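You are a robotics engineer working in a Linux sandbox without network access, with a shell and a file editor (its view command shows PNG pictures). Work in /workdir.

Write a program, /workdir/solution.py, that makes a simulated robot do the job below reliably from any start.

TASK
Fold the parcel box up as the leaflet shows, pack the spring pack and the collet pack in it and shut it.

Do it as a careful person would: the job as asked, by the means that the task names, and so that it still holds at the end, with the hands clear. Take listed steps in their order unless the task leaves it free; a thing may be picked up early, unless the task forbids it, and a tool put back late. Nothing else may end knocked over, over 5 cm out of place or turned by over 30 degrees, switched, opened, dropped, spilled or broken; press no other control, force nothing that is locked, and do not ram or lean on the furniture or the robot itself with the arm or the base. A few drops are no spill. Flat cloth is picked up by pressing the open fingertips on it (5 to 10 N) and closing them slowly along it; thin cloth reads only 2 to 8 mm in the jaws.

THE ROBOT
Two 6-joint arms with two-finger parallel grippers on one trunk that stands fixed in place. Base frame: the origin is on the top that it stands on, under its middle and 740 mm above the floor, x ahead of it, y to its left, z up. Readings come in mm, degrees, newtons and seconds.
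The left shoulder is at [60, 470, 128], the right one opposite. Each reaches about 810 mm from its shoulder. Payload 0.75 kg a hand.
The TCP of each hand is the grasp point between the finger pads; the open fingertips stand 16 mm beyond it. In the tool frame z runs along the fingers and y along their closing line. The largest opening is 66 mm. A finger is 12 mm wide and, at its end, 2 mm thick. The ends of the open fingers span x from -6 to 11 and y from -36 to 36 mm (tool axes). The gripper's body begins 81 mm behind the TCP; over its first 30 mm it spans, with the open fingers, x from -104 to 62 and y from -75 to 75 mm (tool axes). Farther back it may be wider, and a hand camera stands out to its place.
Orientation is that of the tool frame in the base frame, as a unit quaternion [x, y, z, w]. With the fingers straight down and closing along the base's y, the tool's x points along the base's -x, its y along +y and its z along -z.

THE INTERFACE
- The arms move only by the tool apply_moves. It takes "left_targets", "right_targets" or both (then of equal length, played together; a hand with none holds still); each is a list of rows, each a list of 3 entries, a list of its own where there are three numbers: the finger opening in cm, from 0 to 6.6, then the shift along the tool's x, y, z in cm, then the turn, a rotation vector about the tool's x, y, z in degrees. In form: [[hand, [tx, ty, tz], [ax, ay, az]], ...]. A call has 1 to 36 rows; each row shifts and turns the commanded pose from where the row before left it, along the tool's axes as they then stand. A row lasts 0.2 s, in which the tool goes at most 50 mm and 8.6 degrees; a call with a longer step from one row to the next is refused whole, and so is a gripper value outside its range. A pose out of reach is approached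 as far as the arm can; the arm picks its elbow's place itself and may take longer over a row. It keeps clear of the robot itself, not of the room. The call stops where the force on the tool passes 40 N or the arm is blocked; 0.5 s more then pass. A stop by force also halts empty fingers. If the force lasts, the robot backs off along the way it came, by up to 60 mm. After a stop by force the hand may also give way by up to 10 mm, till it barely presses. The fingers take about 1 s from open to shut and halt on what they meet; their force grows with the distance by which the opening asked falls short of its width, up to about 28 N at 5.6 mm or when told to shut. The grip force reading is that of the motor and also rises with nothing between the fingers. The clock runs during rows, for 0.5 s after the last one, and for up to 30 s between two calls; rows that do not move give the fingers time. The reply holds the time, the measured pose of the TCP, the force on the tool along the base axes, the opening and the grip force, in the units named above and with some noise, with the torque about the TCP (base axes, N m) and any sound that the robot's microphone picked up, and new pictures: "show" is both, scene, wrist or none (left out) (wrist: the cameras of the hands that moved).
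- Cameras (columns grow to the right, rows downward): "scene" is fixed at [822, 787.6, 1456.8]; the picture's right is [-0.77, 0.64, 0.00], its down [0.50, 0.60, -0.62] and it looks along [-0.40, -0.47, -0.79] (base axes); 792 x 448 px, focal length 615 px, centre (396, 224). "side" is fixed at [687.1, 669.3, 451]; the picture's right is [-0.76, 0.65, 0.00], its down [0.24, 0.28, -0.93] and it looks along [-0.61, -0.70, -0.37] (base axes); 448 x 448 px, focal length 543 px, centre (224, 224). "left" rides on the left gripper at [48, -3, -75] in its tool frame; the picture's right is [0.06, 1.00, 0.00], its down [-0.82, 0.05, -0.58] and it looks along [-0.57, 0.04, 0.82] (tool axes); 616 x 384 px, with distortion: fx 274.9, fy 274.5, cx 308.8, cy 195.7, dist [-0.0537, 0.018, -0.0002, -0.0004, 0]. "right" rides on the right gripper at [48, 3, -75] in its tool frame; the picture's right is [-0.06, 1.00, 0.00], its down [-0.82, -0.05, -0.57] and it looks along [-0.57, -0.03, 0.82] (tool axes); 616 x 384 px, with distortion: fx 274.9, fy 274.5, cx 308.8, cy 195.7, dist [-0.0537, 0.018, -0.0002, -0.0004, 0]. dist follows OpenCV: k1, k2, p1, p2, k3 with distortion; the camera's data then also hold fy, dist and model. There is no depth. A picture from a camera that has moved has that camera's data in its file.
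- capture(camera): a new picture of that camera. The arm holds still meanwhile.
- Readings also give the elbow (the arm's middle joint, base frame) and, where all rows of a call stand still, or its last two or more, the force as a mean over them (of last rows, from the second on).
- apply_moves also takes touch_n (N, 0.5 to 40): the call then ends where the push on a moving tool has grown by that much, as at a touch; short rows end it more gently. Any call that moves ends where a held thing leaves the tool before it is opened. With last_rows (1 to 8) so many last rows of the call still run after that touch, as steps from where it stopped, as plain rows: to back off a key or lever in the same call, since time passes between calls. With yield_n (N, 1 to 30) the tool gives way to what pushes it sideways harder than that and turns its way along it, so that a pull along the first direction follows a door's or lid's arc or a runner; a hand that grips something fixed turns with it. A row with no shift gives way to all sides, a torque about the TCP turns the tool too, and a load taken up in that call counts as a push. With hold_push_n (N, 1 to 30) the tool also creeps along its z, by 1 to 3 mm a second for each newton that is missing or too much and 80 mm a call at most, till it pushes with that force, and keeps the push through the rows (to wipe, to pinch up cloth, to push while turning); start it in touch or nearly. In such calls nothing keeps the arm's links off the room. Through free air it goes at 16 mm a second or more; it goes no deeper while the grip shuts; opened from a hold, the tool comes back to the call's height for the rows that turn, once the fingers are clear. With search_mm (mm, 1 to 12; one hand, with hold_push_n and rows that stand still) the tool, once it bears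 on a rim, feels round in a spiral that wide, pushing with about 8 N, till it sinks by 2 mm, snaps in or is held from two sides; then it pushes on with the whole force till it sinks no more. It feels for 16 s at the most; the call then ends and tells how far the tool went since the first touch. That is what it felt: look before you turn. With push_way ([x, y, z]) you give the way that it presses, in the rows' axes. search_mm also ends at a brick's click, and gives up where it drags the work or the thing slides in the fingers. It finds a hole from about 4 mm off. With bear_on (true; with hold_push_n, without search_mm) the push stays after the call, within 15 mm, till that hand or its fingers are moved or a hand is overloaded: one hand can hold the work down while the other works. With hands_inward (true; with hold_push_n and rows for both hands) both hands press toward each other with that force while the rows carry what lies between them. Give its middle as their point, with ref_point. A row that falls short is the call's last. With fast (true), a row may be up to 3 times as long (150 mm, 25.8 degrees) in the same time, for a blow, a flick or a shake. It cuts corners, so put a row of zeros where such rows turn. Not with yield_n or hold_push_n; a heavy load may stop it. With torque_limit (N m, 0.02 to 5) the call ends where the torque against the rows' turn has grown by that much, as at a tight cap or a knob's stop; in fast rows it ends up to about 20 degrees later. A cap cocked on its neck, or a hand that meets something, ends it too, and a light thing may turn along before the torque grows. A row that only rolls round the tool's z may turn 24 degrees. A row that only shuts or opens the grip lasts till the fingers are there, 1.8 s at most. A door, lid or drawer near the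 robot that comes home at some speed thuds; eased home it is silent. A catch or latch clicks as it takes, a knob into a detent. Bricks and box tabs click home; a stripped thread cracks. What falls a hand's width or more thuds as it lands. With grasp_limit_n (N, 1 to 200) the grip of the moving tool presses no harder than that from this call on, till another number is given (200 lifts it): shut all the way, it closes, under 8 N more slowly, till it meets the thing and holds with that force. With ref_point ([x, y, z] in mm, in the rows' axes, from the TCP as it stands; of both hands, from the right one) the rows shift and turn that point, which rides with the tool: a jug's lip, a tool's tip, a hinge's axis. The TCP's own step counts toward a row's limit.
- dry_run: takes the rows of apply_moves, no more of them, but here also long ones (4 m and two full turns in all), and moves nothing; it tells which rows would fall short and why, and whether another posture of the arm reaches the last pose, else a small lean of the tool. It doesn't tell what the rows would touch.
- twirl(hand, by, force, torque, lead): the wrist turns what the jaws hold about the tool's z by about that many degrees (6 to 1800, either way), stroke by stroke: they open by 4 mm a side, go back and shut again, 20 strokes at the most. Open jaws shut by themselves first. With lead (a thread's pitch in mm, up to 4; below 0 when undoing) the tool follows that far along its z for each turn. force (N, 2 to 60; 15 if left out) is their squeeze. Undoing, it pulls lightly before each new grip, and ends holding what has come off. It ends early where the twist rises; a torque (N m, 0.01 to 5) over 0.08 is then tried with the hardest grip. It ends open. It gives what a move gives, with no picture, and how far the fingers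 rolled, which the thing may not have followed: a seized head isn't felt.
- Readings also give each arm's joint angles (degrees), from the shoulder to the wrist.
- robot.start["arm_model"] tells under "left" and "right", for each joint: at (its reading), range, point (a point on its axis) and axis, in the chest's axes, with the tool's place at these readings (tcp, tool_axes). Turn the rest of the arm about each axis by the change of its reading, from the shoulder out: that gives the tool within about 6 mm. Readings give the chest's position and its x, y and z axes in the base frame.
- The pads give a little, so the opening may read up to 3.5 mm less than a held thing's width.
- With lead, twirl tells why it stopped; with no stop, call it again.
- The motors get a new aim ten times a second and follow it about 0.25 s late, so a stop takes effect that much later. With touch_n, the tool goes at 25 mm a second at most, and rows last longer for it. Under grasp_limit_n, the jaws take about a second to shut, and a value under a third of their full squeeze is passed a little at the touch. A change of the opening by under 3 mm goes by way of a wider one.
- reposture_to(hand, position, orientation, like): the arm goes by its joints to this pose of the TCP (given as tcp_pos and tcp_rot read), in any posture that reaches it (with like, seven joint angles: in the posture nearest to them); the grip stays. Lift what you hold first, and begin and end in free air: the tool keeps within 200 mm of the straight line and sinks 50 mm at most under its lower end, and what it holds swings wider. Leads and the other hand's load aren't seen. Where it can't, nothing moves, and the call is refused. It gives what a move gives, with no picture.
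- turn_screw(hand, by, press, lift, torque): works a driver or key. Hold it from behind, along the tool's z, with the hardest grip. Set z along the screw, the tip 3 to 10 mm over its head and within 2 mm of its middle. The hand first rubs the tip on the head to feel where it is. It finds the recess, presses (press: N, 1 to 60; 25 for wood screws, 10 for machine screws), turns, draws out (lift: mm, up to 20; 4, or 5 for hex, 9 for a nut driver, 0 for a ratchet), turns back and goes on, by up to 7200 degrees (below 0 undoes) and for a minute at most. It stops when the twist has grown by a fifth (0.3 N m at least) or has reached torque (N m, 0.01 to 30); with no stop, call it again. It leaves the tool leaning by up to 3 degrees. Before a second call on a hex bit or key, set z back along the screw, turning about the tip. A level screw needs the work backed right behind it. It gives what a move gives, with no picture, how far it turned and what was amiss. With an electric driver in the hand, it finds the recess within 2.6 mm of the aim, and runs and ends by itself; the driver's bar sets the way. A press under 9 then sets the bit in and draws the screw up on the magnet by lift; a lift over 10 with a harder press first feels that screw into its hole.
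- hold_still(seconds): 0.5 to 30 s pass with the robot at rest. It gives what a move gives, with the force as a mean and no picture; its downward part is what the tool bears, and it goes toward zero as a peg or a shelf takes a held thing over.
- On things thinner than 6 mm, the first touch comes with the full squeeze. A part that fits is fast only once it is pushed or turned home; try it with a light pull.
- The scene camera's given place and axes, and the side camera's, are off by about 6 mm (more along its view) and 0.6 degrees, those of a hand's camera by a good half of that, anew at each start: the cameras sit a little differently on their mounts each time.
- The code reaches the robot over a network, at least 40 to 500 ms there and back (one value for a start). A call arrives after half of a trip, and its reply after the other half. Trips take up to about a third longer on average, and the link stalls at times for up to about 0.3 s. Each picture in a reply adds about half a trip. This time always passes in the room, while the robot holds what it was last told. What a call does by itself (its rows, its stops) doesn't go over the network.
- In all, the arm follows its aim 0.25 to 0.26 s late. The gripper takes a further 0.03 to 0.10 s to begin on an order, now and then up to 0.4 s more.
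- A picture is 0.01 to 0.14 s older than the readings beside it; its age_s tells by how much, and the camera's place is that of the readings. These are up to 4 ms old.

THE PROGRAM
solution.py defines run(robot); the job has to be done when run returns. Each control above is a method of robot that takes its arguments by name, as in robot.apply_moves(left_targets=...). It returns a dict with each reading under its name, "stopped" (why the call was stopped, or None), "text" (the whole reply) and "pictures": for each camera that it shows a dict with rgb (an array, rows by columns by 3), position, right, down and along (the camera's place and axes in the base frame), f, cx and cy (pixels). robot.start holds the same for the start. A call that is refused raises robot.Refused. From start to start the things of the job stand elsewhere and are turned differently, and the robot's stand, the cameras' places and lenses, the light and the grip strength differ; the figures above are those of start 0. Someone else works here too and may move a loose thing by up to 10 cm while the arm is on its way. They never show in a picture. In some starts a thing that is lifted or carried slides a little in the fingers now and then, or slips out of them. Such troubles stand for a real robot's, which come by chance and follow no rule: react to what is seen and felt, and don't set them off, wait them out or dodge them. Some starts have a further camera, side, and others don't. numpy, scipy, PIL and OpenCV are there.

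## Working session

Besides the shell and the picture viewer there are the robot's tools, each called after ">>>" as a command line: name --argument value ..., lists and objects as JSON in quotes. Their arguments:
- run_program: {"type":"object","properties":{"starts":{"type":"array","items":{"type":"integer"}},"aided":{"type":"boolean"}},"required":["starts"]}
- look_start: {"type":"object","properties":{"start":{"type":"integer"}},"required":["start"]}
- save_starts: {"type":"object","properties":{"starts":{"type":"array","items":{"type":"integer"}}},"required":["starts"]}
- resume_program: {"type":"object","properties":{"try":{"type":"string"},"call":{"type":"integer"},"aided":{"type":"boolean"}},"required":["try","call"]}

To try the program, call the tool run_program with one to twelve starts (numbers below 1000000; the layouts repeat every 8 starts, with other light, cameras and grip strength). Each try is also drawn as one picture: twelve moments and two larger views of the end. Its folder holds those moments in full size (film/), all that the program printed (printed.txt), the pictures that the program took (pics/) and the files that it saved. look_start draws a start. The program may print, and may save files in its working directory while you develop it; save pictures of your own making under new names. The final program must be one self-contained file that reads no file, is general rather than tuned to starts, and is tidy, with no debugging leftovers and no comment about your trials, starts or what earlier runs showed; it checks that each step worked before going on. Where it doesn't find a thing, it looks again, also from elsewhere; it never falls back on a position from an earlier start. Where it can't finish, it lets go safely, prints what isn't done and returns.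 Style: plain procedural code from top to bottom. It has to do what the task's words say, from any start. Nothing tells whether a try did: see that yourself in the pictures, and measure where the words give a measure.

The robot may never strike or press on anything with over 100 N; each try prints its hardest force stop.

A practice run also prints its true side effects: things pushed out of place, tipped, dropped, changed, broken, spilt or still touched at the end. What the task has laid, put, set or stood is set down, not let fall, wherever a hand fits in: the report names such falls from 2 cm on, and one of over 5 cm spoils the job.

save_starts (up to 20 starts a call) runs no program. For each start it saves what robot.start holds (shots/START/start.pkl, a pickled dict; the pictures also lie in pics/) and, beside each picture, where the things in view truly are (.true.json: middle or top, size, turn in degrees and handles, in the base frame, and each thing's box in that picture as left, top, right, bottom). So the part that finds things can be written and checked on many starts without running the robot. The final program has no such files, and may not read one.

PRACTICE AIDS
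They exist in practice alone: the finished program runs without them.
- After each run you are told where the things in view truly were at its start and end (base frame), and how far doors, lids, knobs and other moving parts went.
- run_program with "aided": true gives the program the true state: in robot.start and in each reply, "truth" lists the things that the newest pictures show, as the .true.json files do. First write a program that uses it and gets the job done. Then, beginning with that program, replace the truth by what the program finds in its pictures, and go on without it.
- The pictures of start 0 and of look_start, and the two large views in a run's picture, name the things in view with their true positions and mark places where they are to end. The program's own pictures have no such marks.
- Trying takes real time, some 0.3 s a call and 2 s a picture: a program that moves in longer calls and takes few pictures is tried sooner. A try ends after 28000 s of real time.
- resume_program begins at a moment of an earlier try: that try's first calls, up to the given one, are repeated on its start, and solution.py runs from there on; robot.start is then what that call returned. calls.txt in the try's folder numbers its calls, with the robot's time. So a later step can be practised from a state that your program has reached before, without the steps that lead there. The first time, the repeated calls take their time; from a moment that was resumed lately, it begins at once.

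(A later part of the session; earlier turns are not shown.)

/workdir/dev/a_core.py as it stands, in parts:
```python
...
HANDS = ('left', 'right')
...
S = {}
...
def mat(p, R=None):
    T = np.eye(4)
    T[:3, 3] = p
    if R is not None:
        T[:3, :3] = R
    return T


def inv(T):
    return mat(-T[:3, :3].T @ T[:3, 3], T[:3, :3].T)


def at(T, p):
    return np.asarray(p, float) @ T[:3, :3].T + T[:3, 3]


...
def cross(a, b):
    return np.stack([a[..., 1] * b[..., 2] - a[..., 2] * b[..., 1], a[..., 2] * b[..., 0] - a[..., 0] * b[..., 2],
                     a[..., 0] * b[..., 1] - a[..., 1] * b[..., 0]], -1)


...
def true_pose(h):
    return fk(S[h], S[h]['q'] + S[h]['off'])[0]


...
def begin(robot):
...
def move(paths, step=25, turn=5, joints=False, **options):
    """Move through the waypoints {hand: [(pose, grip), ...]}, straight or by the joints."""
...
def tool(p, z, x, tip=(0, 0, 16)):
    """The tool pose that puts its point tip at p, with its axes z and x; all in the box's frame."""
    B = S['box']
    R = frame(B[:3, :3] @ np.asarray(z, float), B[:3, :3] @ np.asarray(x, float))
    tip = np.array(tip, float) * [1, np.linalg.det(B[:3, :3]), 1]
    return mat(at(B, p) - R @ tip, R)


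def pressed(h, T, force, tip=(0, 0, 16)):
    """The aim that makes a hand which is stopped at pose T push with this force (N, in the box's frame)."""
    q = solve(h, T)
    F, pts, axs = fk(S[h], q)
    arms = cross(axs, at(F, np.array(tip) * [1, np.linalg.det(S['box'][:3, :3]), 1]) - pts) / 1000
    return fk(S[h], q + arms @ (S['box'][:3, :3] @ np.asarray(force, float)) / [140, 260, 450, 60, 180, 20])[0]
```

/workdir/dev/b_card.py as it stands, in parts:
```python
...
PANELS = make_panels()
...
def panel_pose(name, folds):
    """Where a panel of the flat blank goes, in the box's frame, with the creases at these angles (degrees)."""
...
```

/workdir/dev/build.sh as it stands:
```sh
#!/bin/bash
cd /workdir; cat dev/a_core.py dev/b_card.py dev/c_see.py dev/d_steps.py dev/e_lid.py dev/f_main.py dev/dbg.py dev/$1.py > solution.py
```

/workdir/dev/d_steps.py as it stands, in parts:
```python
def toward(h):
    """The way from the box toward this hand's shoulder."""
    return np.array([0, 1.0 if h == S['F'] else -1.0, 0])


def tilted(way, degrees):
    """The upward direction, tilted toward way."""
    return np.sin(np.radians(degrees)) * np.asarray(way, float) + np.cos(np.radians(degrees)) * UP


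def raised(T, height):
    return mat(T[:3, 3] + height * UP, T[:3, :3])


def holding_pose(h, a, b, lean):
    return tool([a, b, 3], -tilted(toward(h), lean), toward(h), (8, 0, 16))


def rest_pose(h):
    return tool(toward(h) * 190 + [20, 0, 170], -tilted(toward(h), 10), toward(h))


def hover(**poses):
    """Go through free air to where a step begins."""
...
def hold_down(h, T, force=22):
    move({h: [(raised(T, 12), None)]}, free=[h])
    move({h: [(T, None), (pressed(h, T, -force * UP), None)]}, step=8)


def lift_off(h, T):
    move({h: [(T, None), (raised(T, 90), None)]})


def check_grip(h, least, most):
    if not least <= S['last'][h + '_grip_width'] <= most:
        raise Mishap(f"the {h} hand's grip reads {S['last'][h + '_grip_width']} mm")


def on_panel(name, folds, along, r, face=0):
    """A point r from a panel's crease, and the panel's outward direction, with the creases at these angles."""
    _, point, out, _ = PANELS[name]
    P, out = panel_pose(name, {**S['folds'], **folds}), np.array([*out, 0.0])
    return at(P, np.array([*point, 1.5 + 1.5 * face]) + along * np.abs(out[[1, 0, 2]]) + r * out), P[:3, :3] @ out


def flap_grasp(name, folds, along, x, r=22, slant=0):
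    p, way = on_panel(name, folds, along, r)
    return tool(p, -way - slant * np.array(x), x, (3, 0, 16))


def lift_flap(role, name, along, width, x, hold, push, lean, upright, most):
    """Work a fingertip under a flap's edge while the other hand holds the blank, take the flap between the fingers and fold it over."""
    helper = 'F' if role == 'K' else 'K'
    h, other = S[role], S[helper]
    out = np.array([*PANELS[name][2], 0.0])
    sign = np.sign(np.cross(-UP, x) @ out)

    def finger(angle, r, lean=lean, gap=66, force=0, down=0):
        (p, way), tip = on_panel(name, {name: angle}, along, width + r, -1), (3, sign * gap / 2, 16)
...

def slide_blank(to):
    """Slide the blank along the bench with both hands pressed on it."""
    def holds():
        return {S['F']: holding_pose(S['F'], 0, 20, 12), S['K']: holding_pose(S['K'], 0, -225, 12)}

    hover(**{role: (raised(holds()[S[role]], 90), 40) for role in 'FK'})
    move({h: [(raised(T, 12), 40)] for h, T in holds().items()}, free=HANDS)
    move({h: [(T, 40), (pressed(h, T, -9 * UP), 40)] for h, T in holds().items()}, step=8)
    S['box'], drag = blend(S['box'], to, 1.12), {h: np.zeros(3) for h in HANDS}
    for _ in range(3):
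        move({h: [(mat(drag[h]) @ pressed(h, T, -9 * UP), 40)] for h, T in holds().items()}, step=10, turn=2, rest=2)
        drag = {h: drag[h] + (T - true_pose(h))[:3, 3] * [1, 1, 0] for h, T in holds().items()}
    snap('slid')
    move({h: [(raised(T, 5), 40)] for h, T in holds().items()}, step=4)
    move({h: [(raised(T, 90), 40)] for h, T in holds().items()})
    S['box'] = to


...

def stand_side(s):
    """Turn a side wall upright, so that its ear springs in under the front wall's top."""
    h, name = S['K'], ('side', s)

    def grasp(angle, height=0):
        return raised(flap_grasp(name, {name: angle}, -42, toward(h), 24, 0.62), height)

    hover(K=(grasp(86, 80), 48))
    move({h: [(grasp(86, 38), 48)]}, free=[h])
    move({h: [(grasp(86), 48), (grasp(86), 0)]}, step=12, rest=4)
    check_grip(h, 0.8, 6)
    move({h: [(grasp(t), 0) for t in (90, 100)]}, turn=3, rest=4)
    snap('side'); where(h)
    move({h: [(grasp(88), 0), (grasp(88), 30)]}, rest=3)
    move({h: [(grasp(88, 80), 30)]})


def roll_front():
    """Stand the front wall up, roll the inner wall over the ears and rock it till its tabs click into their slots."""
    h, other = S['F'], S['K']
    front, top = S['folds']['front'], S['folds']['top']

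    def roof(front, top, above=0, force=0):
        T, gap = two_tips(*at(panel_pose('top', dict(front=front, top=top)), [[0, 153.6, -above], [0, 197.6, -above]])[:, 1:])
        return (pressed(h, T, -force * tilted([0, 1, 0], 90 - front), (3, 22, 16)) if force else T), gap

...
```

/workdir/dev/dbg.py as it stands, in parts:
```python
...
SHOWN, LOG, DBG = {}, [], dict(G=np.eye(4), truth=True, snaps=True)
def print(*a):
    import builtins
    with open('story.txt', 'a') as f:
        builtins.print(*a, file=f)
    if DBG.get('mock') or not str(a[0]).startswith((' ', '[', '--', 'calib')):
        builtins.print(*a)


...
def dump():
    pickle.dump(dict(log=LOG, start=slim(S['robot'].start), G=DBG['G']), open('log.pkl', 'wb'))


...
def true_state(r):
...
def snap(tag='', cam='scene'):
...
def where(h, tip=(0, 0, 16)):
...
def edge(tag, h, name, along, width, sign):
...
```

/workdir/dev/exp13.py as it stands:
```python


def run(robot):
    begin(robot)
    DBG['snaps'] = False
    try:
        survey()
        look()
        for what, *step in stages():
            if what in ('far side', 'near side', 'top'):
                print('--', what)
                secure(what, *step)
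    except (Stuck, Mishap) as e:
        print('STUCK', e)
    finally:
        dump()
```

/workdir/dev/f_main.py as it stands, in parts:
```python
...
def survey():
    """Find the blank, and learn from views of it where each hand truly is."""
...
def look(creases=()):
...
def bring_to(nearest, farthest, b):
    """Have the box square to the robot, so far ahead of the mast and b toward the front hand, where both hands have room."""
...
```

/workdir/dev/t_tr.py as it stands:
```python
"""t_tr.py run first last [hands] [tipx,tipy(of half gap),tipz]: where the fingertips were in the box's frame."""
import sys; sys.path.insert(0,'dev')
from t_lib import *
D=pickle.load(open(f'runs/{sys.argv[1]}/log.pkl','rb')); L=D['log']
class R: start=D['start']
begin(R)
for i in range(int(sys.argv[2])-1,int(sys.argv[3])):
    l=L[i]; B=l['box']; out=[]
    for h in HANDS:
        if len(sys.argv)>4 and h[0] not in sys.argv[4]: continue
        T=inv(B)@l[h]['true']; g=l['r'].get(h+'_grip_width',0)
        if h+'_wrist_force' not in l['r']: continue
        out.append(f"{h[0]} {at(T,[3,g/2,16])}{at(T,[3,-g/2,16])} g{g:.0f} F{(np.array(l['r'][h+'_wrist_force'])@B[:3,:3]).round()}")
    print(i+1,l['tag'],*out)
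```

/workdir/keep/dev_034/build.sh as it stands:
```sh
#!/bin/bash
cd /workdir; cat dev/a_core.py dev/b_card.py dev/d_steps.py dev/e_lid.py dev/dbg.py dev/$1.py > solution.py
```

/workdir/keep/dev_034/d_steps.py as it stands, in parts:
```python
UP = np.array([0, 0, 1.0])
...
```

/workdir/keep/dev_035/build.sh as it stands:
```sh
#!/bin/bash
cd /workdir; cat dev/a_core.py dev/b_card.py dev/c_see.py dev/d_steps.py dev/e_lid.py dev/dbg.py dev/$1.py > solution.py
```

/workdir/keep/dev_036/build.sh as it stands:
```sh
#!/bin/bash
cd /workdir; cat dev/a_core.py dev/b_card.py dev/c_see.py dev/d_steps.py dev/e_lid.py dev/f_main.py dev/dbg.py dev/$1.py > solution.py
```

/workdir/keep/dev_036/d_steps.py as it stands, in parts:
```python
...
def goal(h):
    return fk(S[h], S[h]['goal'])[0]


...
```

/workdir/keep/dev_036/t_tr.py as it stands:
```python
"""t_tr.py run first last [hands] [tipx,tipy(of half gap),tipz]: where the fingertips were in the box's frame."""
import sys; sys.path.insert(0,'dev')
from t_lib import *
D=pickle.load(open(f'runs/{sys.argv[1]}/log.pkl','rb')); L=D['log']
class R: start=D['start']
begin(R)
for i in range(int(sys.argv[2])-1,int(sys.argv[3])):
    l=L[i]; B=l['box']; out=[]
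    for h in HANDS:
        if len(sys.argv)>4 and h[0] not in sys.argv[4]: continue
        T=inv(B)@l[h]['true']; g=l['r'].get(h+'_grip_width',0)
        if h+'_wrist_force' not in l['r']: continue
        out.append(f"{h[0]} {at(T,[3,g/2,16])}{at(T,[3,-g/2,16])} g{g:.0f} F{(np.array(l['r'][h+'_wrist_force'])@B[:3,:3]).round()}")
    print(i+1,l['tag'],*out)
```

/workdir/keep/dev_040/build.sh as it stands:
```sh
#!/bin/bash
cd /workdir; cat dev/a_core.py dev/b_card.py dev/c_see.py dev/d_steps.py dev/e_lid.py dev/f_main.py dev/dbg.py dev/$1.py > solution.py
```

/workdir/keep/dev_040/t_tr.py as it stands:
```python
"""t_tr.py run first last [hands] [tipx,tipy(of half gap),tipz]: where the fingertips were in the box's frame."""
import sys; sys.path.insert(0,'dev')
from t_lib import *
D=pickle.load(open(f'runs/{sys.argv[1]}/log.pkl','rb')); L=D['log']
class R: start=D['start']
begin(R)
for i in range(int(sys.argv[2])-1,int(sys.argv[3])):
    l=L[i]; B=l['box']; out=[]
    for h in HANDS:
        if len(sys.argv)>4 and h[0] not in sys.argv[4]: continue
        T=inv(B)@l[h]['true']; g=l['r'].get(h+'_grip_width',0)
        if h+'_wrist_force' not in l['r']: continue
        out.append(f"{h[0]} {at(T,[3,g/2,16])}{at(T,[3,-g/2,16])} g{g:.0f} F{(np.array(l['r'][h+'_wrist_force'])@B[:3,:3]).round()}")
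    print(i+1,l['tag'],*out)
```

```bash
cd /workdir; cp -r dev keep/dev_045
python3 - <<'E'
s=open('dev/d_steps.py').read()
a=s.index('def lift_flap'); b=s.index('def slide_blank')
new='''def edge_finger(name, along, x, angle, r, lean, gap=66):
    """The pose and opening that put the outer fingertip under a flap, r from its crease."""
    out = np.array([*PANELS[name][2], 0.0])
    tip = 3, np.sign(np.cross(-UP, x) @ out) * gap / 2, 16
    return tool(on_panel(name, {name: angle}, along, r, -1)[0], -tilted(out, lean), x, tip), gap


def bend_over(h, name, along, x, r, start, most):
    """Pinch a flap that stands between the fingers and bend it far over, so that it stays up."""
    move({h: [(flap_grasp(name, {name: start}, along, x, r), grip) for grip in (14, 0)]}, step=6, rest=3)
    check_grip(h, 0.8, 6)
    other = HANDS[h == HANDS[0]]
    move({other: [(true_pose(other), 0), (true_pose(other) @ mat([0, 0, -90]), 0), (rest_pose(other), 66)]})
    move({h: [(flap_grasp(name, {name: t}, along, x, r), 0) for t in [*range(start, most, 10), *range(most, 79, -10)]]}, step=6)
    move({h: [(None, 40)]}, rest=3)
    move({h: [(raised(goal(h), 80), None)]})
    S['folds'][name] = most / 2


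def fold_side(s):
    """Prise a side wall off the bench by the edges of its back ear, sweep it up and bend it over."""
    h, other, name = S['K'], S['F'], ('side', s)

    def pinch(shift, z=0, angle=0, force=0):
        P = panel_pose(name, {name: angle})
        T = tool(at(P, [s * (118.5 + shift), -103, z]), -P[:3, 2], toward(h), (3, 0, 16))
        return pressed(h, T, -force * UP) if force else T

    def finger(*place):
        return edge_finger(name, -66, toward(h), *place)

    hold = holding_pose(other, max(0, 155 - S['box'][0, 3]), -10, 38)
    hover(K=(pinch(0, 90), 56), F=(hold @ mat([0, 0, -90]), 0))
    move({h: [(pinch(-1, 12), 56)]}, free=[h])
    hold_down(other, hold, 20)
    move({h: [(pinch(-1, 3), 56), (pinch(-1, 0, 0, 8), 56)]}, step=5)
    where(h, (3, -28 * s * np.sign(np.cross(-UP, toward(h))[0]), 16))
    move({h: [(pinch(13, 0, 0, 8), 56), (pinch(7, 0, 0, 8), 56)]}, step=1.5)
    where(h, (3, -28 * s * np.sign(np.cross(-UP, toward(h))[0]), 16))
    move({h: [(None, 0)]}, rest=3)
    where(h)
    check_grip(h, 42, 50)
    move({h: [(pinch(0, 0, t), 0) for t in range(0, 33, 4)]}, step=3)
    edge('prised', h, name, -103, 53.1, 0); where(h)  # DEBUG
    move({h: [(pinch(0, 0, 16), 0)]}, step=4)
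    move({h: [(pinch(3, 3, 16), 54), (pinch(3, 22, 16), 54)]}, step=3)
    move({h: [finger(35, 68, 5), finger(14, 64, 16), finger(2, 59, 16)]}, step=8)
    move({h: [finger(t, min(51, 55 - t * 0.3), 16 - t / 13, 66 - t / 2) for t in np.linspace(2, 80, 9)]}, step=6)
    edge('swept', h, name, -66, 53.1, 0)  # DEBUG
    bend_over(h, name, -66, toward(h), 22, 80, 140)


def side_grasp(s, angle, height=0):
    return raised(flap_grasp(('side', s), {('side', s): angle}, -42, toward(S['K']), 24, 0.62), height)


def take_side(s):
    h = S['K']
    hover(K=(side_grasp(s, 86, 80), 48))
    move({h: [(side_grasp(s, 86, 38), 48)]}, free=[h])
    move({h: [(side_grasp(s, 86), 48), (side_grasp(s, 86), 0)]}, step=12, rest=4)
    check_grip(h, 0.8, 6)


def release_side(s):
    move({S['K']: [(side_grasp(s, 86), 0), (side_grasp(s, 86), 40)]}, step=10, rest=3)
    move({S['K']: [(side_grasp(s, 86, 80), 40)]})


def crease_top():
    """Tip the blank to get a finger under the inner wall, and fold that over while the front wall is held down."""
    h, other, x = S['F'], S['K'], np.array([-1.0, 0, 0])

    def finger(*place):
        return edge_finger('top', -10, x, *place)

    hold = holding_pose(other, -10, 117, 50)
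    hover(F=(raised(finger(2, 70, 45)[0], 90), 66))
    move({h: [finger(3, 70, 45)]}, free=[h])
    take_side(-1)
    move({other: [(side_grasp(-1, 86, 40), 0)]}, step=10, rest=2)
    snap('tipped')
    move({h: [finger(3, 47, 45)]}, step=6)
    release_side(-1)
    edge('propped', h, 'top', -10, 58.4, 1)  # DEBUG
    hover(K=(hold @ mat([0, 0, -90]), 0))
    hold_down(other, hold)
    edge('held', h, 'top', -10, 58.4, 1)  # DEBUG
    move({h: [finger(t, min(47, 58 - t * 0.3), 45 - t * 0.32, 66 - t * 0.6) for t in np.linspace(8, 66, 8)]}, step=5)
    edge('swept', h, 'top', -10, 58.4, 1)  # DEBUG
    bend_over(h, 'top', -10, x, 27, 66, 134)


'''
s=s[:a]+new+s[b:]
a=s.index('def stand_side'); b=s.index('def roll_front')
s=s[:a]+'''def stand_side(s):
    """Turn a side wall upright, so that its ear springs in under the front wall's top."""
    take_side(s)
    move({S['K']: [(side_grasp(s, t), 0) for t in (90, 100)]}, turn=3, rest=4)
    snap('side'); where(S['K'])
    release_side(s)


'''+s[b:]
open('dev/d_steps.py','w').write(s)
E
dev/build.sh exp13;  python3 dev/mock.py 0;  python3 dev/mock.py 7
```

```text
-- far side
18 fold_side:698 l.rail-r.big=2 l.big-r.big=2
19 fold_side:700 l.rail-r.big=2 l.big-r.big=2
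20 fold_side:701 l.rail-r.big=4
22 fold_side:703 l.big-r.rail=8
23 bend_over:665 l.big-r.rail=12
-- near side
45 fold_side:698 l.rail-r.big=2 l.big-r.big=2
46 fold_side:700 l.rail-r.big=2 l.big-r.big=3
47 fold_side:701 l.rail-r.big=4
48 fold_side:702 r.rail-mast=13 r.big-mast=18
49 fold_side:703 r.rail-mast=14 l.big-r.rail=8
50 bend_over:665 l.big-r.rail=12
-- top
calls 83 time 178
-- far side
18 fold_side:698 l.big-r.rail=2 l.big-r.big=2
19 fold_side:700 l.big-r.rail=2 l.big-r.big=2
20 fold_side:701 l.big-r.rail=4
21 fold_side:702 l.rail-leaflet=16
22 fold_side:703 l.rail-leaflet=19 l.rail-r.big=8
23 bend_over:665 l.rail-r.big=12
-- near side
45 fold_side:698 l.big-r.rail=2 l.big-r.big=2
46 fold_side:700 l.big-r.rail=2 l.big-r.big=3
47 fold_side:701 l.big-r.rail=4
48 fold_side:702 l.rail-mast=13 l.big-mast=18
49 fold_side:703 l.rail-mast=14 l.rail-r.big=8
50 bend_over:665 l.rail-r.big=12
-- top
calls 83 time 178
```

```bash
cd /workdir; sed -i "s/-10, 38)/-15, 50)/; s/name, -66/name, -72/g; s/finger(35, 68, 5), finger(14, 64, 16), finger(2, 59, 16)/finger(35, 64, 0), finger(14, 61, 8), finger(2, 58, 14)/; s/16 - t \/ 13, 66 - t \/ 2) for t in np.linspace(2, 80, 9)/14 - t \/ 20, 66 - t \/ 2) for t in np.linspace(2, 80, 9)/" dev/d_steps.py; dev/build.sh exp13;  python3 dev/mock.py 0;  python3 dev/mock.py 7; python3 dev/mock.py 1
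```

```text
-- far side
18 fold_side:698 l.big-r.big=3
19 fold_side:700 l.big-r.big=3
-- near side
45 fold_side:698 l.big-r.big=3
46 fold_side:700 l.big-r.big=3
48 fold_side:702 r.rail-mast=20
49 fold_side:703 r.rail-mast=21
-- top
calls 83 time 181
-- far side
18 fold_side:698 l.big-r.big=3
19 fold_side:700 l.big-r.big=3
21 fold_side:702 l.rail-leaflet=19
-- near side
45 fold_side:698 l.big-r.big=3
46 fold_side:700 l.big-r.big=3
48 fold_side:702 l.rail-mast=20
49 fold_side:703 l.rail-mast=21
-- top
calls 83 time 181
-- far side
18 fold_side:698 l.big-r.big=3
19 fold_side:700 l.big-r.big=3
-- near side
45 fold_side:698 l.big-r.big=3
46 fold_side:700 l.big-r.big=3
48 fold_side:702 r.rail-mast=20
49 fold_side:703 r.rail-mast=21
-- top
calls 83 time 182
```

```bash
cd /workdir; sed -i "s/-15, 50)/-3, 50)/" dev/d_steps.py; dev/build.sh exp13;  python3 dev/mock.py 0;  python3 dev/mock.py 7; python3 - <<'E'
import re
s=open('/workdir/dev/exp13.py').read().replace("    DBG['snaps'] = False\n","")
open('/workdir/dev/exp13.py','w').write(s)
E
dev/build.sh exp13
```

```text
-- far side
18 fold_side:698 l.big-r.big=10
19 fold_side:700 l.big-r.big=10
-- near side
45 fold_side:698 l.big-r.big=10
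46 fold_side:700 l.big-r.big=10
48 fold_side:702 r.rail-mast=20
49 fold_side:703 r.rail-mast=21
-- top
calls 83 time 181
-- far side
18 fold_side:698 l.big-r.big=10
19 fold_side:700 l.big-r.big=10
21 fold_side:702 l.rail-leaflet=19
-- near side
45 fold_side:698 l.big-r.big=10
46 fold_side:700 l.big-r.big=10
48 fold_side:702 l.rail-mast=20
49 fold_side:703 l.rail-mast=21
-- top
calls 83 time 180
```

>>> run_program --starts '[24,31]' --aided true

```text
start 24: the program ran to its end; ended at 186 s after 73 calls; force stops 0; side effects: none; picture: runs/046_start24/film.png
truly, at the start (base frame, mm): parcel box middle [166.0, -2.0, 2.0], turned 174.0 degrees; spring pack middle [79.0, 306.0, 9.0], turned -155.0 degrees; parcel box inside top [165.0, -4.0, 3.0], turned 174.0 degrees; collet pack middle [217.0, 252.0, 9.0], turned 161.0 degrees; parcel box left side middle [283.0, -14.0, 2.0], turned to 0.0 degrees (shut 90.0, open 0.0); parcel box left front ear middle [295.0, 108.0, 2.0], turned to -0.0 degrees (shut 90.0, open 0.0); parcel box left back ear middle [271.0, -136.0, 2.0], turned to 0.0 degrees (shut 90.0, open 0.0); parcel box front wall middle [178.0, 121.0, 2.0], turned to -0.0 degrees (shut 90.0, open 0.0); parcel box wall top middle [181.0, 150.0, 2.0], turned to -0.0 degrees (shut 90.0, open 0.0); parcel box back wall middle [153.0, -125.0, 2.0], turned to -0.0 degrees (shut 90.0, open 0.0); parcel box inner wall middle [184.0, 180.0, 2.0], turned to -0.0 degrees (shut 90.0, open 0.0); parcel box right side middle [48.0, 10.0, 2.0], turned to 0.0 degrees (shut 90.0, open 0.0); parcel box left lid wing middle [249.0, -256.0, 2.0], turned to 0.0 degrees (shut 90.0, open 0.0); parcel box right front ear middle [60.0, 132.0, 2.0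], turned to -0.0 degrees (shut 90.0, open 0.0); parcel box right back ear middle [36.0, -112.0, 2.0], turned to 0.0 degrees (shut 90.0, open 0.0); parcel box lid middle [142.0, -242.0, 2.0], turned to 0.0 degrees (shut 90.0, open 0.0)
truly, at the end (base frame, mm): parcel box middle [171.0, -23.0, 2.0], turned 180.0 degrees; spring pack middle [79.0, 306.0, 9.0], turned -155.0 degrees; parcel box inside top [171.0, -24.0, 3.0], turned 180.0 degrees; collet pack middle [217.0, 252.0, 9.0], turned 161.0 degrees; parcel box inner wall middle [171.0, 160.0, 2.0], turned to -0.0 degrees (shut 90.0, open 0.0); parcel box lid middle [171.0, -264.0, 2.0], turned to -0.0 degrees (shut 90.0, open 0.0); parcel box wall top middle [171.0, 131.0, 2.0], turned to -0.0 degrees (shut 90.0, open 0.0); parcel box back wall middle [171.0, -146.0, 2.0], turned to 0.0 degrees (shut 90.0, open 0.0); parcel box front wall middle [171.0, 101.0, 2.0], turned to 0.0 degrees (shut 90.0, open 0.0); parcel box left lid wing middle [279.0, -267.0, 2.0], turned to 0.1 degrees (shut 90.0, open 0.0); parcel box left front ear middle [289.0, 100.0, 2.0], turned to 0.1 degrees (shut 90.0, open 0.0); parcel box left back ear middle [289.0, -145.0, 2.0], turned to 0.0 degrees (shut 90.0, open 0.0); parcel box right lid wing middle [63.0, -267.0, 2.0], turned to 0.1 degrees (shut 90.0, open 0.0); parcel box right back ear middle [53.0, -145.0, 2.0], turned to 0.1 degrees (shut 90.0, open 0.0); parcel box right front ear middle [53.0, 100.0, 2.0], turned to 0.0 degrees (shut 90.0, open 0.0); parcel box lid flap middle [171.0, -377.0, 2.0], turned to 0.1 degrees (shut 90.0, open 0.0)
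truly, parts that move: parcel box left side turns from 90 (shut) to 0 (open) degrees: 0 at the start, 0 to 0.2 on the way, -0 at the end; parcel box left front ear turns from 90 (shut) to 0 (open) degrees: -0 at the start, -0 to 0.1 on the way, 0.1 at the end; parcel box left back ear turns from 90 (shut) to 0 (open) degrees: 0 at the start, 0 to 0.1 on the way, 0 at the end; parcel box front wall turns from 90 (shut) to 0 (open) degrees: -0 at the start, -0 to -0 on the way, 0 at the end; parcel box wall top turns from 90 (shut) to 0 (open) degrees: -0 at the start, -0 to -0 on the way, -0 at the end; parcel box back wall turns from 90 (shut) to 0 (open) degrees: -0 at the start, -0 to 0.1 on the way, 0 at the end; parcel box inner wall turns from 90 (shut) to 0 (open) degrees: -0 at the start, -0 to -0 on the way, -0 at the end; parcel box right side turns from 90 (shut) to 0 (open) degrees: 0 at the start, 0 to 0.1 on the way, 0.1 at the end
far side: the right hand's grip reads 0.2 mm
far side: the right hand's grip reads 0.0 mm
far side: the right hand's grip reads 0.2 mm
STUCK far side

start 31: the program ran to its end; ended at 345 s after 144 calls; force stops 0; side effects: none; picture: runs/046_start31/film.png
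truly, at the start (base frame, mm): parcel box middle [158.0, 7.0, 2.0], turned -3.0 degrees; spring pack middle [270.0, -292.0, 9.0], turned -15.0 degrees; parcel box inside top [158.0, 8.0, 3.0], turned -3.0 degrees; collet pack middle [34.0, -340.0, 9.0], turned 22.0 degrees; parcel box lid flap middle [174.0, 361.0, 2.0], turned to 0.0 degrees (shut 90.0, open 0.0); parcel box right lid wing middle [276.0, 246.0, 2.0], turned to 0.0 degrees (shut 90.0, open 0.0); parcel box inner wall middle [150.0, -176.0, 2.0], turned to -0.0 degrees (shut 90.0, open 0.0); parcel box right front ear middle [270.0, -121.0, 2.0], turned to -0.0 degrees (shut 90.0, open 0.0); parcel box lid middle [168.0, 248.0, 2.0], turned to 0.0 degrees (shut 90.0, open 0.0); parcel box wall top middle [151.0, -146.0, 2.0], turned to -0.0 degrees (shut 90.0, open 0.0); parcel box front wall middle [152.0, -117.0, 2.0], turned to -0.0 degrees (shut 90.0, open 0.0); parcel box right back ear middle [281.0, 124.0, 2.0], turned to 0.0 degrees (shut 90.0, open 0.0)
truly, at the end (base frame, mm): parcel box middle [219.0, 23.0, 2.0], turned 0.0 degrees; spring pack middle [270.0, -292.0, 9.0], turned -15.0 degrees; parcel box inside top [219.0, 25.0, 3.0], turned 0.0 degrees; collet pack middle [34.0, -340.0, 9.0], turned 22.0 degrees; parcel box inner wall middle [220.0, -143.0, 31.0], turned to 1.4 degrees (shut 90.0, open 0.0); parcel box wall top middle [220.0, -128.0, 5.0], turned to 58.1 degrees (shut 90.0, open 0.0); parcel box right back ear middle [320.0, 146.0, 26.0], turned to -1.0 degrees (shut 90.0, open 0.0); parcel box right front ear middle [323.0, -99.0, 26.0], turned to -1.0 degrees (shut 90.0, open 0.0); parcel box lid middle [217.0, 264.0, 2.0], turned to 0.0 degrees (shut 90.0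, open 0.0); parcel box front wall middle [220.0, -100.0, 2.0], turned to 0.8 degrees (shut 90.0, open 0.0); parcel box back wall middle [218.0, 146.0, 2.0], turned to -0.0 degrees (shut 90.0, open 0.0); parcel box left front ear middle [118.0, -100.0, 26.0], turned to -0.6 degrees (shut 90.0, open 0.0); parcel box right lid wing middle [325.0, 269.0, 2.0], turned to 0.5 degrees (shut 90.0, open 0.0); parcel box left back ear middle [116.0, 145.0, 26.0], turned to -0.8 degrees (shut 90.0, open 0.0); parcel box left lid wing middle [109.0, 267.0, 2.0], turned to 0.2 degrees (shut 90.0, open 0.0); parcel box lid flap middle [216.0, 378.0, 2.0], turned to 0.2 degrees (shut 90.0, open 0.0)
truly, parts that move: parcel box lid flap turns from 90 (shut) to 0 (open) degrees: 0 at the start, 0 to 0.2 on the way, 0.2 at the end; parcel box right lid wing turns from 90 (shut) to 0 (open) degrees: 0 at the start, 0 to 0.5 on the way, 0.5 at the end; parcel box inner wall turns from 90 (shut) to 0 (open) degrees: -0 at the start, -0 to 13.2 on the way, 1.4 at the end; parcel box right front ear turns from 90 (shut) to 0 (open) degrees: -0 at the start, -1.1 to -0 on the way, -1 at the end; parcel box lid turns from 90 (shut) to 0 (open) degrees: 0 at the start, -0.2 to 0.2 on the way, 0 at the end; parcel box wall top turns from 90 (shut) to 0 (open) degrees: -0 at the start, -0 to 77.9 on the way, 58.1 at the end; parcel box front wall turns from 90 (shut) to 0 (open) degrees: -0 at the start, -0 to 1.9 on the way, 0.8 at the end; parcel box right back ear turns from 90 (shut) to 0 (open) degrees: 0 at the start, -1.1 to 0.9 on the way, -1 at the end
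far side: the left hand's grip reads 0.0 mm
STOP stopped in row 8 (left hand): the held thing left the tool; the commanded pose is now the measured one []
near side: the left hand's grip reads 0.0 mm
```

```bash
cd /workdir; for s in 24 31; do cut -c1-130 runs/046_start$s/story.txt | grep -v '^STOP'; done
```

```text
calibrated 7 [164.4  -3. ] [-0.  -0.3  0.2  1.4 -1.  -0.4] [-1.  -0.2 -0.   1.8  1.8  0.5]
[10] t=47 look [164.2  -3.3] err[ 0.  -0.2  0. ] moved[-0.1 -0.  -0. ] |
-- far side
  [17] slid [ 3.7  3.5 -2.6] 
[21] t=66 look [168.1 -24.7] err[-0.3 -0.4  0.1] moved[ 3.4  0.6 -1.7] |
      r at[  89.6 -103.3    3.3] off[1.9 2.6 9.2] F[-1.2 -3.3 21.3] g56.1
      r at[  91.2 -102.8    3.3] off[-4.5  3.1  9.3] F[-2.4  2.2 12.3] g57.4
      r at[ 123.6 -100.2    3.5] off[-0.2  2.6  9.8] F[-1.2 -0.6  4.2] g0.2
far side: the right hand's grip reads 0.2 mm
    in fold_side:697 check_grip:641
[38] t=106 look [168.2 -24.6] err[-0.1 -0.2  0.3] moved[ 0.  0. -0.] s+:0/nan |
      r at[  90.5 -104.4    3.2] off[2.7 1.5 9.1] F[-0.5 -1.7 24.2] g56.4
      r at[  91.7 -103.8    3.4] off[-4.   2.1  9.4] F[-4.2 -0.9 15.6] g57.6
      r at[123.3 -99.5   3.6] off[-0.4  3.3  9.9] F[-2.1 -0.5  8.6] g0.0
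far side: the right hand's grip reads 0.0 mm
    in fold_side:697 check_grip:641
[55] t=146 look [168.7 -23.9] err[-0.7  0.5  0.1] moved[1.  0.  0.6] s+:0/nan |
      r at[  90.6 -104.9    3.2] off[2.9 1.  9.2] F[-0.2 -1.4 25.2] g56.4
      r at[  92.  -104.5    3.1] off[-3.7  1.4  9.2] F[-2.   0.8 13.7] g57.7
      r at[ 122.2 -100.     3.5] off[-1.5  2.8  9.9] F[-4.1 -3.8  5.1] g0.2
far side: the right hand's grip reads 0.2 mm
    in fold_side:697 check_grip:641
[72] t=186 look [169.8 -23.5] err[0.4 0.3 0. ] moved[-0.   0.7  0.6] s+:0/nan |
STUCK far side
calibrated 7 [154.8   9.4] [ 0.6 -0.3  0.4 -2.1  0.3  1.2] [-0.8  0.4 -0.2  2.8  1.2  4.2]
[10] t=45 look [154.5   9.4] err[-0.2 -0.  -0.1] moved[-0.1  0.1  0.1] |
-- far side
  [17] slid [-1.   1.2  1. ] 
[21] t=63 look [166.2  26.4] err[-0.2 -0.1 -0. ] moved[ 1.4 -1.3  0.3] |
      l at[  90.2 -103.4    2.7] off[2.6 2.4 8.6] F[ 1.9  1.5 23.2] g56.3
      l at[  91.2 -103.1    3. ] off[-4.4  2.7  9. ] F[0.  4.5 7.5] g57.0
      l at[123.5 -99.8   3.1] off[-0.1  3.   9.5] F[3.2 4.9 2.9] g0.0
far side: the left hand's grip reads 0.0 mm
    in fold_side:697 check_grip:641
[38] t=100 look [166.7  26.2] err[-0.  -0.2  0.2] moved[ 0.3  0.3 -0. ] s+:0/nan |
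      l at[  90.3 -104.7    2.6] off[2.7 1.1 8.5] F[ 2.1 -0.6 19.4] g55.8
      l at[  93.1 -102.5    2.7] off[-2.5  3.3  8.7] F[1.9 4.2 6.1] g56.7
      l at[119.9 -98.8   2.1] off[-3.7  4.   8.5] F[-2.6  2.4 -0.6] g46.4
  s+ prised r-25.8 n 1.8 F[ 5.  6. -4.] H[-1. -2. 20.] s+=30 [ 0.1 -0.3  0.2]
      l at[ 115.2 -100.    15.2] off[0.1 0.  0.5] F[ 5.1  6.5 -4.2] g46.1
  s+ swept r-17.6 n10.6 F[11.  9. -0.] H[-1. -1. 20.] s+=66 [-3.1 -1.1 -1.2]
[57] t=150 look [167.   27.8] err[-0.4 -0.5  0. ] moved[ 0.7 -1.3 -0.6] s+:66/nan |
-- near side
  [64] slid [-8.9  0.3  0.1]  s+=67
[68] t=168 look [223.1  31.9] err[ 0.1  0.  -0. ] moved[-0.9  0.   0. ] |
      l at[ -88.7 -103.     2.6] off[1.2 3.  7.1] F[-0.7  0.  20.4] g55.8
      l at[ -95.5 -102.9    2. ] off[2.3 3.1 6.4] F[0.7 1.4 2. ] g56.1
      l at[-119.4 -100.4    1.6] off[6.4 2.6 6. ] F[4.3 0.5 2. ] g46.4
  s- prised r-26.9 n15.0 F[-3. -7.  1.] H[-1.  4. 25.] [0.2 0.3 0. ]
      l at[-117.2 -101.9   15. ] off[-2.  -1.9  0.3] F[-2.5 -7.5  0.8] g0.1
  s- swept r-58.0 n35.2 F[-1. -7.  1.] H[-2.  2. 25.] [0.2 0.3 0. ]
near side: the left hand's grip reads 0.0 mm
    in fold_side:705 bend_over:666 check_grip:641
[92] t=222 look [223.1  31.9] err[ 0.  -0.2 -0.1] moved[0.  0.3 0. ] s-:-0/nan |
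      l at[ -88.7 -103.5    2.5] off[1.2 2.5 7. ] F[-0.2 -1.9 21.5] g55.3
      l at[ -95.3 -103.3    1.6] off[2.5 2.7 6. ] F[ 1.5 -1.5  3.5] g55.9
      l at[-120.1 -100.6    1.5] off[5.7 2.4 5.9] F[ 3.7 -1.   2.9] g46.5
  s- prised r-25.8 n 3.4 F[-3. -8.  7.] H[-1.  1. 21.] s-=32 [-0.6  0.2 -0.5]
      l at[-114.9  -99.4   17.5] off[0.3 0.6 2.8] F[-3.3 -7.7  6.8] g45.3
  s- swept r-22.2 n11.2 F[-6. -7.  2.] H[-0.  1. 22.] s-=72 [-0.4  0.4 -0.3]
[111] t=272 look [223.3  32.8] err[-0.1 -0.5  0. ] moved[ 0.3 -0.7 -0.3] s-:65/nan |
-- top
  [118] slid [ 4.5 -1.9 -0. ]  s-=67
[122] t=289 look [215.1  20.8] err[-0.3 -0.2  0.1] moved[ 2.4 -0.6 -0.3] |
  [129] tipped [-1.3 -1.6 -0.5] tilt9 s-=76
  top propped r-11.6 n-2.7 F[-2.  3.  3.] H[-0. -1. -4.] inner=1 top=2 front=2 back=1 [ 0.3 -0.6 -0. ]
  top held r-12.0 n-3.2 F[-0.  2. -0.] H[ 1. -2. 25.] inner=5 top=6 [ 0.9 -1.  -0.3]
  top swept r-20.7 n 6.7 F[-3.  8. -2.] H[ 0. -2. 23.] inner=13 top=49 [ 0.9 -1.  -0.3]
[143] t=345 look [216.4  25.3] err[0.3 0.3 0.1] moved[ 0.7 -5.  -0.3] top:59/58 front:1/1 | top=58
```

```bash
cd /workdir; python3 dev/t_tr.py 046_start31 42 48 l; python3 dev/t_tr.py 046_start31 72 78 l;  python3 dev/t_tr.py 046_start31 96 102 l; python3 dev/t_tr.py 046_start24 25 29 r
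```

```text
42  l [ 146.2 -105.    10.6][  90.4 -104.9   10.8] g56 F[ 1. -0.  2.]
43  l [ 146.2 -104.7    2.5][  90.4 -104.7    2.6] g56 F[ 2. -1. 19.]
44  l [ 149.4 -101.8    2.1][  92.7 -102.5    2.7] g57 F[2. 4. 6.]
45  l [ 143.1 -101.7    2. ][  96.7 -101.9    2.2] g46 F[-3.  2. -1.]
46  l [ 134.8 -103.1   27.4][  95.6 -102.9    3.1] g46 F[ 5.  6. -4.]
47  l [ 139.6 -103.7   14.8][  95.3 -103.7    1.9] g46 F[-2. -6. -1.]
48  l [ 139.9 -102.8   36.6][  88.1 -102.6   21.8] g54 F[ 0. -1. -5.]
72  l [ -89.4 -104.4   12. ][-145.2 -104.5   12.1] g56 F[-0.  1.  4.]
73  l [ -88.8 -103.     2.6][-144.6 -103.2    2.4] g56 F[-1.  0. 20.]
74  l [ -95.4 -102.9    2. ][-151.5 -102.9    1.6] g56 F[1. 1. 2.]
75  l [ -96.2 -103.4    1.9][-142.6 -103.3    1.3] g46 F[4. 0. 2.]
76  l [-118.6 -102.2    2.9][-118.7 -102.2    2.9] g0 F[3. 7. 2.]
77  l [-117.1 -104.9   15. ][-117.2 -104.9   15.1] g0 F[-3. -7.  1.]
78  l [-119.  -104.9    8.2][-119.1 -104.9    8.2] g0 F[ 4.  9. -2.]
96  l [ -88.9 -103.2   11.9][-144.4 -103.3   11.8] g56 F[0. 0. 3.]
97  l [ -89.1 -103.5    2.5][-144.4 -103.4    2.4] g55 F[-0. -2. 22.]
98  l [ -95.4 -103.3    1.6][-151.3 -103.3    1.3] g56 F[ 1. -2.  4.]
99  l [ -96.9 -103.6    1.7][-143.4 -103.5    1.2] g46 F[ 4. -1.  3.]
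100  l [ -95.6 -102.2    5.6][-134.1 -102.5   29.5] g45 F[-3. -8.  7.]
101  l [ -96.8 -102.     4.4][-140.3 -102.3   17. ] g45 F[2. 6. 2.]
102  l [ -89.1 -103.7   22.5][-140.5 -103.8   37.5] g54 F[-2. -1. -5.]
25  r [  89.5 -103.7    9.7][ 145.7 -104.     9.7] g56 F[-0.  1.  2.]
26  r [  89.6 -103.3    3.3][ 145.7 -103.3    3.3] g56 F[-1. -3. 21.]
27  r [  90.5 -102.8    3.3][ 147.9 -102.3    2.4] g57 F[-2.  2. 12.]
28  r [ 123.5 -103.2    3.5][ 123.7 -103.2    3.5] g0 F[-1. -1.  4.]
29  r [ 123.5 -103.1    3.5][ 123.7 -103.1    3.5] g0 F[-2. -2.  5.]
```

```bash
cd /workdir; cat > dev/exp14.py <<'E'


def trials(s, cases):
    h, other, name = S['K'], S['F'], ('side', s)

    def pinch(gap, roll=0, z=0, force=0, shift=0):
        P = panel_pose(name, {name: -roll})
        sign = np.sign(np.cross(-UP, toward(h))[0]) * s
        T = tool([s * (142.4 + shift), -103, z], -P[:3, 2], toward(h), (3, sign * gap / 2, 16))
        return (pressed(h, T, -force * UP) if force else T), gap

    def state(t):
        T, g = inv(S['box']) @ true_pose(h), S['last'][h + '_grip_width']
        tips = sorted((at(T, [3, k * g / 2, 16]) * [s, 1, 1] for k in (1, -1)), key=lambda p: p[0])
        return f" {t}: in{tips[0][[0, 2]]} out{tips[1][[0, 2]]} g{g} F{S['last'][h + '_wrist_force'][2]:.0f}"

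    hold = holding_pose(other, max(0, 155 - S['box'][0, 3]), -3, 50)
    hover(K=(pinch(56, 0, 90, 0, 4)[0], 56), F=(hold @ mat([0, 0, -90]), 0))
    move({h: [pinch(56, 0, 12, 0, 4)]}, free=[h])
    hold_down(other, hold, 20)
    for roll, first, gap, force in cases:
        out = f' {s} {roll, first, gap, force}'
        move({h: [pinch(56, roll, 12, 0, 4)]}, free=[h])
        move({h: [pinch(56, roll, 0, 0, 4), pinch(56, roll, 0, first, 4)]}, step=5)
        if gap:
            move({h: [pinch(gap, roll, 0, first, -1)]}, rest=3)
            out += state('set')
            move({h: [pinch(gap, -0.5, 0, force, -1)]}, step=5, rest=2)
        out += state('down')
        move({h: [(None, 0)]}, rest=3)
        print(out + state('shut'))
        move({h: [pinch(56, 0, 0, 0, 3)]}, rest=3)
    move({h: [pinch(56, 0, 80, 0, 4)]})
    lift_off(other, hold)


def run(robot):
    begin(robot)
    DBG['snaps'] = False
    survey()
    look()
    cases = [(1.2, 18, 0, 0), (3.5, 3, 49.3, 18), (3.5, 3, 48.5, 18), (3.5, 3, 47.7, 18), (3.5, 3, 50, 18), (3.5, 10, 47, 18)]
    try:
        bring_to(160, 197, -25)
        trials(1, cases)
        look()
        bring_to(219, 231, -32)
        trials(-1, cases)
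        look()
    except Mishap as e:
        print(e)
    dump()
E
dev/build.sh exp14
```

```text
(no output)
```

>>> run_program --starts '[24]' --aided true

```text
start 24: the program ran to its end; ended at 106 s after 40 calls; force stops 1, the hardest at 40 N; side effects: spares parcel is still touched; picture: runs/047_start24/film.png
truly, at the start (base frame, mm): parcel box middle [166.0, -2.0, 2.0], turned 174.0 degrees; spring pack middle [79.0, 306.0, 9.0], turned -155.0 degrees; parcel box inside top [165.0, -4.0, 3.0], turned 174.0 degrees; collet pack middle [217.0, 252.0, 9.0], turned 161.0 degrees; parcel box left side middle [283.0, -14.0, 2.0], turned to 0.0 degrees (shut 90.0, open 0.0); parcel box left front ear middle [295.0, 108.0, 2.0], turned to -0.0 degrees (shut 90.0, open 0.0); parcel box left back ear middle [271.0, -136.0, 2.0], turned to 0.0 degrees (shut 90.0, open 0.0); parcel box front wall middle [178.0, 121.0, 2.0], turned to -0.0 degrees (shut 90.0, open 0.0); parcel box wall top middle [181.0, 150.0, 2.0], turned to -0.0 degrees (shut 90.0, open 0.0); parcel box back wall middle [153.0, -125.0, 2.0], turned to -0.0 degrees (shut 90.0, open 0.0); parcel box inner wall middle [184.0, 180.0, 2.0], turned to -0.0 degrees (shut 90.0, open 0.0); parcel box right side middle [48.0, 10.0, 2.0], turned to 0.0 degrees (shut 90.0, open 0.0); parcel box left lid wing middle [249.0, -256.0, 2.0], turned to 0.0 degrees (shut 90.0, open 0.0); parcel box right front ear middle [60.0, 132.0, 2.0], turned to -0.0 degrees (shut 90.0, open 0.0); parcel box right back ear middle [36.0, -112.0, 2.0], turned to 0.0 degrees (shut 90.0, open 0.0); parcel box lid middle [142.0, -242.0, 2.0], turned to 0.0 degrees (shut 90.0, open 0.0)
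truly, at the end (base frame, mm): parcel box middle [169.0, -23.0, 2.0], turned 179.0 degrees; spring pack middle [79.0, 306.0, 9.0], turned -155.0 degrees; parcel box inside top [169.0, -25.0, 3.0], turned 179.0 degrees; collet pack middle [217.0, 252.0, 9.0], turned 161.0 degrees; parcel box left back ear middle [284.0, -148.0, 2.0], turned to 0.0 degrees (shut 90.0, open 0.0); parcel box left side middle [287.0, -26.0, 2.0], turned to 0.0 degrees (shut 90.0, open 0.0); parcel box back wall middle [166.0, -147.0, 2.0], turned to 0.2 degrees (shut 90.0, open 0.0); parcel box right side middle [51.0, -21.0, 2.0], turned to 0.2 degrees (shut 90.0, open 0.0); parcel box front wall middle [171.0, 100.0, 2.0], turned to 0.0 degrees (shut 90.0, open 0.0); parcel box left lid wing middle [272.0, -270.0, 2.0], turned to 0.2 degrees (shut 90.0, open 0.0); parcel box wall top middle [172.0, 130.0, 2.0], turned to -0.0 degrees (shut 90.0, open 0.0); parcel box right front ear middle [53.0, 102.0, 2.0], turned to 0.0 degrees (shut 90.0, open 0.0); parcel box left front ear middle [289.0, 97.0, 2.0], turned to 0.0 degrees (shut 90.0, open 0.0); parcel box right back ear middle [48.0, -143.0, 2.0], turned to 0.2 degrees (shut 90.0, open 0.0); parcel box inner wall middle [173.0, 159.0, 2.0], turned to -0.0 degrees (shut 90.0, open 0.0); parcel box lid middle [164.0, -265.0, 2.0], turned to -0.2 degrees (shut 90.0, open 0.0)
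truly, parts that move: parcel box left side turns from 90 (shut) to 0 (open) degrees: 0 at the start, 0 to 0.2 on the way, 0 at the end; parcel box left front ear turns from 90 (shut) to 0 (open) degrees: -0 at the start, -0 to -0 on the way, 0 at the end; parcel box left back ear turns from 90 (shut) to 0 (open) degrees: 0 at the start, 0 to 0.2 on the way, 0 at the end; parcel box front wall turns from 90 (shut) to 0 (open) degrees: -0 at the start, -0 to -0 on the way, 0 at the end; parcel box wall top turns from 90 (shut) to 0 (open) degrees: -0 at the start, -0 to -0 on the way, -0 at the end; parcel box back wall turns from 90 (shut) to 0 (open) degrees: -0 at the start, -0 to 0.2 on the way, 0.2 at the end; parcel box inner wall turns from 90 (shut) to 0 (open) degrees: -0 at the start, -0 to -0 on the way, -0 at the end; parcel box right side turns from 90 (shut) to 0 (open) degrees: 0 at the start, 0 to 0.2 on the way, 0.2 at the end
STOP stopped in row 1 (right hand): the force on the tool passed its limit at 40 N (the readings are from after the stop); the commanded pose is now the measured one []
stopped in row 1 (right hand): the force on the tool passed its limit at 40 N (the readings are from after the stop); the commanded pose is now the measured one
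```

```bash
cd /workdir; cut -c1-220 runs/047_start24/story.txt
```

```text
calibrated 7 [164.2  -3.1] [ 0.  -0.3  0.3  1.4 -1.1 -0.3] [-1.  -0.2  0.1  1.8  1.7  0.5]
[10] t=47 look [164.4  -3.3] err[ 0.3 -0.2  0. ] moved[-0.1 -0.  -0. ] |
[20] t=67 look [167.6 -24.9] err[ 0.4 -0.1  0. ] moved[ 2.2  0.2 -1.7] |
 1 (1.2, 18, 0, 0) down: in[89.8  2.8] out[145.9   1.4] g56.1 F25 shut: in[89.8  2.7] out[142.1   1. ] g52.3 F29
 1 (3.5, 3, 49.3, 18) set: in[94.3  3.4] out[144.1   0.4] g49.9 F3 down: in[94.6  0.2] out[143.8   0.6] g49.2 F27 shut: in[94.5  0.1] out[140.8   0.4] g46.3 F24
STOP stopped in row 1 (right hand): the force on the tool passed its limit at 40 N (the readings are from after the stop); the commanded pose is now the measured one []
stopped in row 1 (right hand): the force on the tool passed its limit at 40 N (the readings are from after the stop); the commanded pose is now the measured one
```

```bash
cd /workdir; python3 dev/t_tr.py 047_start24 24 42 r; tail -4 runs/047_start24/calls.txt | cut -c1-250
```

```text
24  r [  90.6 -103.8   10.8][ 146.7 -104.    11. ] g56 F[1. 1. 2.]
25  r [  88.  -101.5   12.9][ 144.1 -101.6   11.5] g56 F[-5. -7. -0.]
26  r [  89.8 -101.5    2.8][ 145.9 -101.6    1.4] g56 F[-0.  1. 25.]
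27  r [  89.8 -101.5    2.7][ 142.1 -101.6    1. ] g52 F[-1. -1. 29.]
28  r [  90.  -101.6    2.9][ 146.2 -101.8    2.9] g56 F[3. 3. 2.]
29  r [  89.1 -102.9   16.6][ 145.1 -102.9   13.1] g56 F[-1.  0. -5.]
30  r [  89.7 -103.5    3.8][ 145.5 -103.5    0.3] g56 F[-1. -1.  9.]
31  r [  94.3 -103.7    3.4][ 144.1 -103.7    0.4] g50 F[4. 1. 3.]
32  r [  94.6 -103.6    0.2][ 143.8 -103.6    0.6] g49 F[ 4.  3. 27.]
33  r [  94.5 -103.6    0.1][ 140.8 -103.7    0.4] g46 F[ 1. -2. 24.]
34  r [  92.3 -102.8    2.4][ 147.8 -103.1    2.4] g56 F[-0.  0. -2.]
35  r [  93.3 -104.2   14.9][ 148.7 -104.4   11.7] g56 F[-1. -1. -4.]
36  r [  93.6 -104.9    3.6][ 148.7 -105.1    0.2] g55 F[ 1. -0. 10.]
37  r [  97.9 -104.8    3.1][ 146.6 -105.     0.4] g49 F[5. 4. 9.]
38  r [  97.9 -104.7    2.9][ 145.9 -104.7    3.4] g48 F[ 4.  1. 31.]
39  r [ 112.  -102.7    3.4][ 114.1 -102.7    3.4] g2 F[-1. -4. -2.]
37 100.8 s apply_moves
38 102.3 s apply_moves
39 104.1 s apply_moves
40 105.6 s apply_movesTraceback (most recent call last):
  File "/workdir/dev/t_tr.py", line 8, in <module>
    l=L[i]; B=l['box']; out=[]
      ~^^^
IndexError: list index out of range
```

```bash
cd /workdir; cat > dev/exp14.py <<'E'


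def trials(s, cases):
    h, other, name = S['K'], S['F'], ('side', s)

    def pinch(gap, roll=0, z=0, down=0, shift=0, push=0):
        P = panel_pose(name, {name: -roll})
        tip = 3, np.sign(np.cross(-UP, toward(h))[0]) * s * gap / 2, 16
        T = tool([s * (142.4 + shift), -103, z], -P[:3, 2], toward(h), tip)
        return (pressed(h, T, [-s * push, 0, -down]) if down or push else T), gap

    def state(t):
        T, g = inv(true_state(S['last'])[0]) @ true_pose(h), S['last'][h + '_grip_width']
        tips = sorted((at(T, [3, k * g / 2, 16]) * [s, 1, 1] for k in (1, -1)), key=lambda p: p[0])
        return f" {t}: in{tips[0][[0, 2]]} out{tips[1][[0, 2]]} g{g} F{(np.array(S['last'][h + '_wrist_force']) @ S['box'][:3, :3]).round()[[0, 2]]}"

    hold = holding_pose(other, max(0, 155 - S['box'][0, 3]), -3, 50)
    hover(K=(pinch(66, 0, 90, 0, 4)[0], 66), F=(hold @ mat([0, 0, -90]), 0))
    hold_down(other, hold, 20)
    for gap in cases:
        out = f' {s} {gap}'
        move({h: [pinch(60, 5, 30, 0, 5)]})
        move({h: [pinch(gap, 5, 10, 0, 5)]}, free=[h], rest=2)
        move({h: [pinch(gap, 5, 0, 1, 5), pinch(gap, 5, 0, 1, 0, 11)]}, step=5)
        out += state('set')
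        move({h: [pinch(gap, 2, 0, 4, 0, 7), pinch(gap, -0.5, 0, 14, 0, 4)]}, step=5, rest=2)
        out += state('down')
        print(out)
        move({h: [pinch(gap, 0, 0, 0, 0), pinch(gap, 0, 10, 0, 1)]}, step=5)
    move({h: [pinch(56, 0, 80, 0, 4)]})
    lift_off(other, hold)


def run(robot):
    begin(robot)
    DBG['snaps'] = False
    survey()
    look()
    cases = [47, 47.6, 48.2, 48.8, 49.4, 50, 50.6]
    try:
        bring_to(160, 197, -25)
        trials(1, cases)
        look()
        bring_to(219, 231, -32)
        trials(-1, cases)
        look()
    except Mishap as e:
        print(e)
    dump()
E
dev/build.sh exp14
```

```text
(no output)
```

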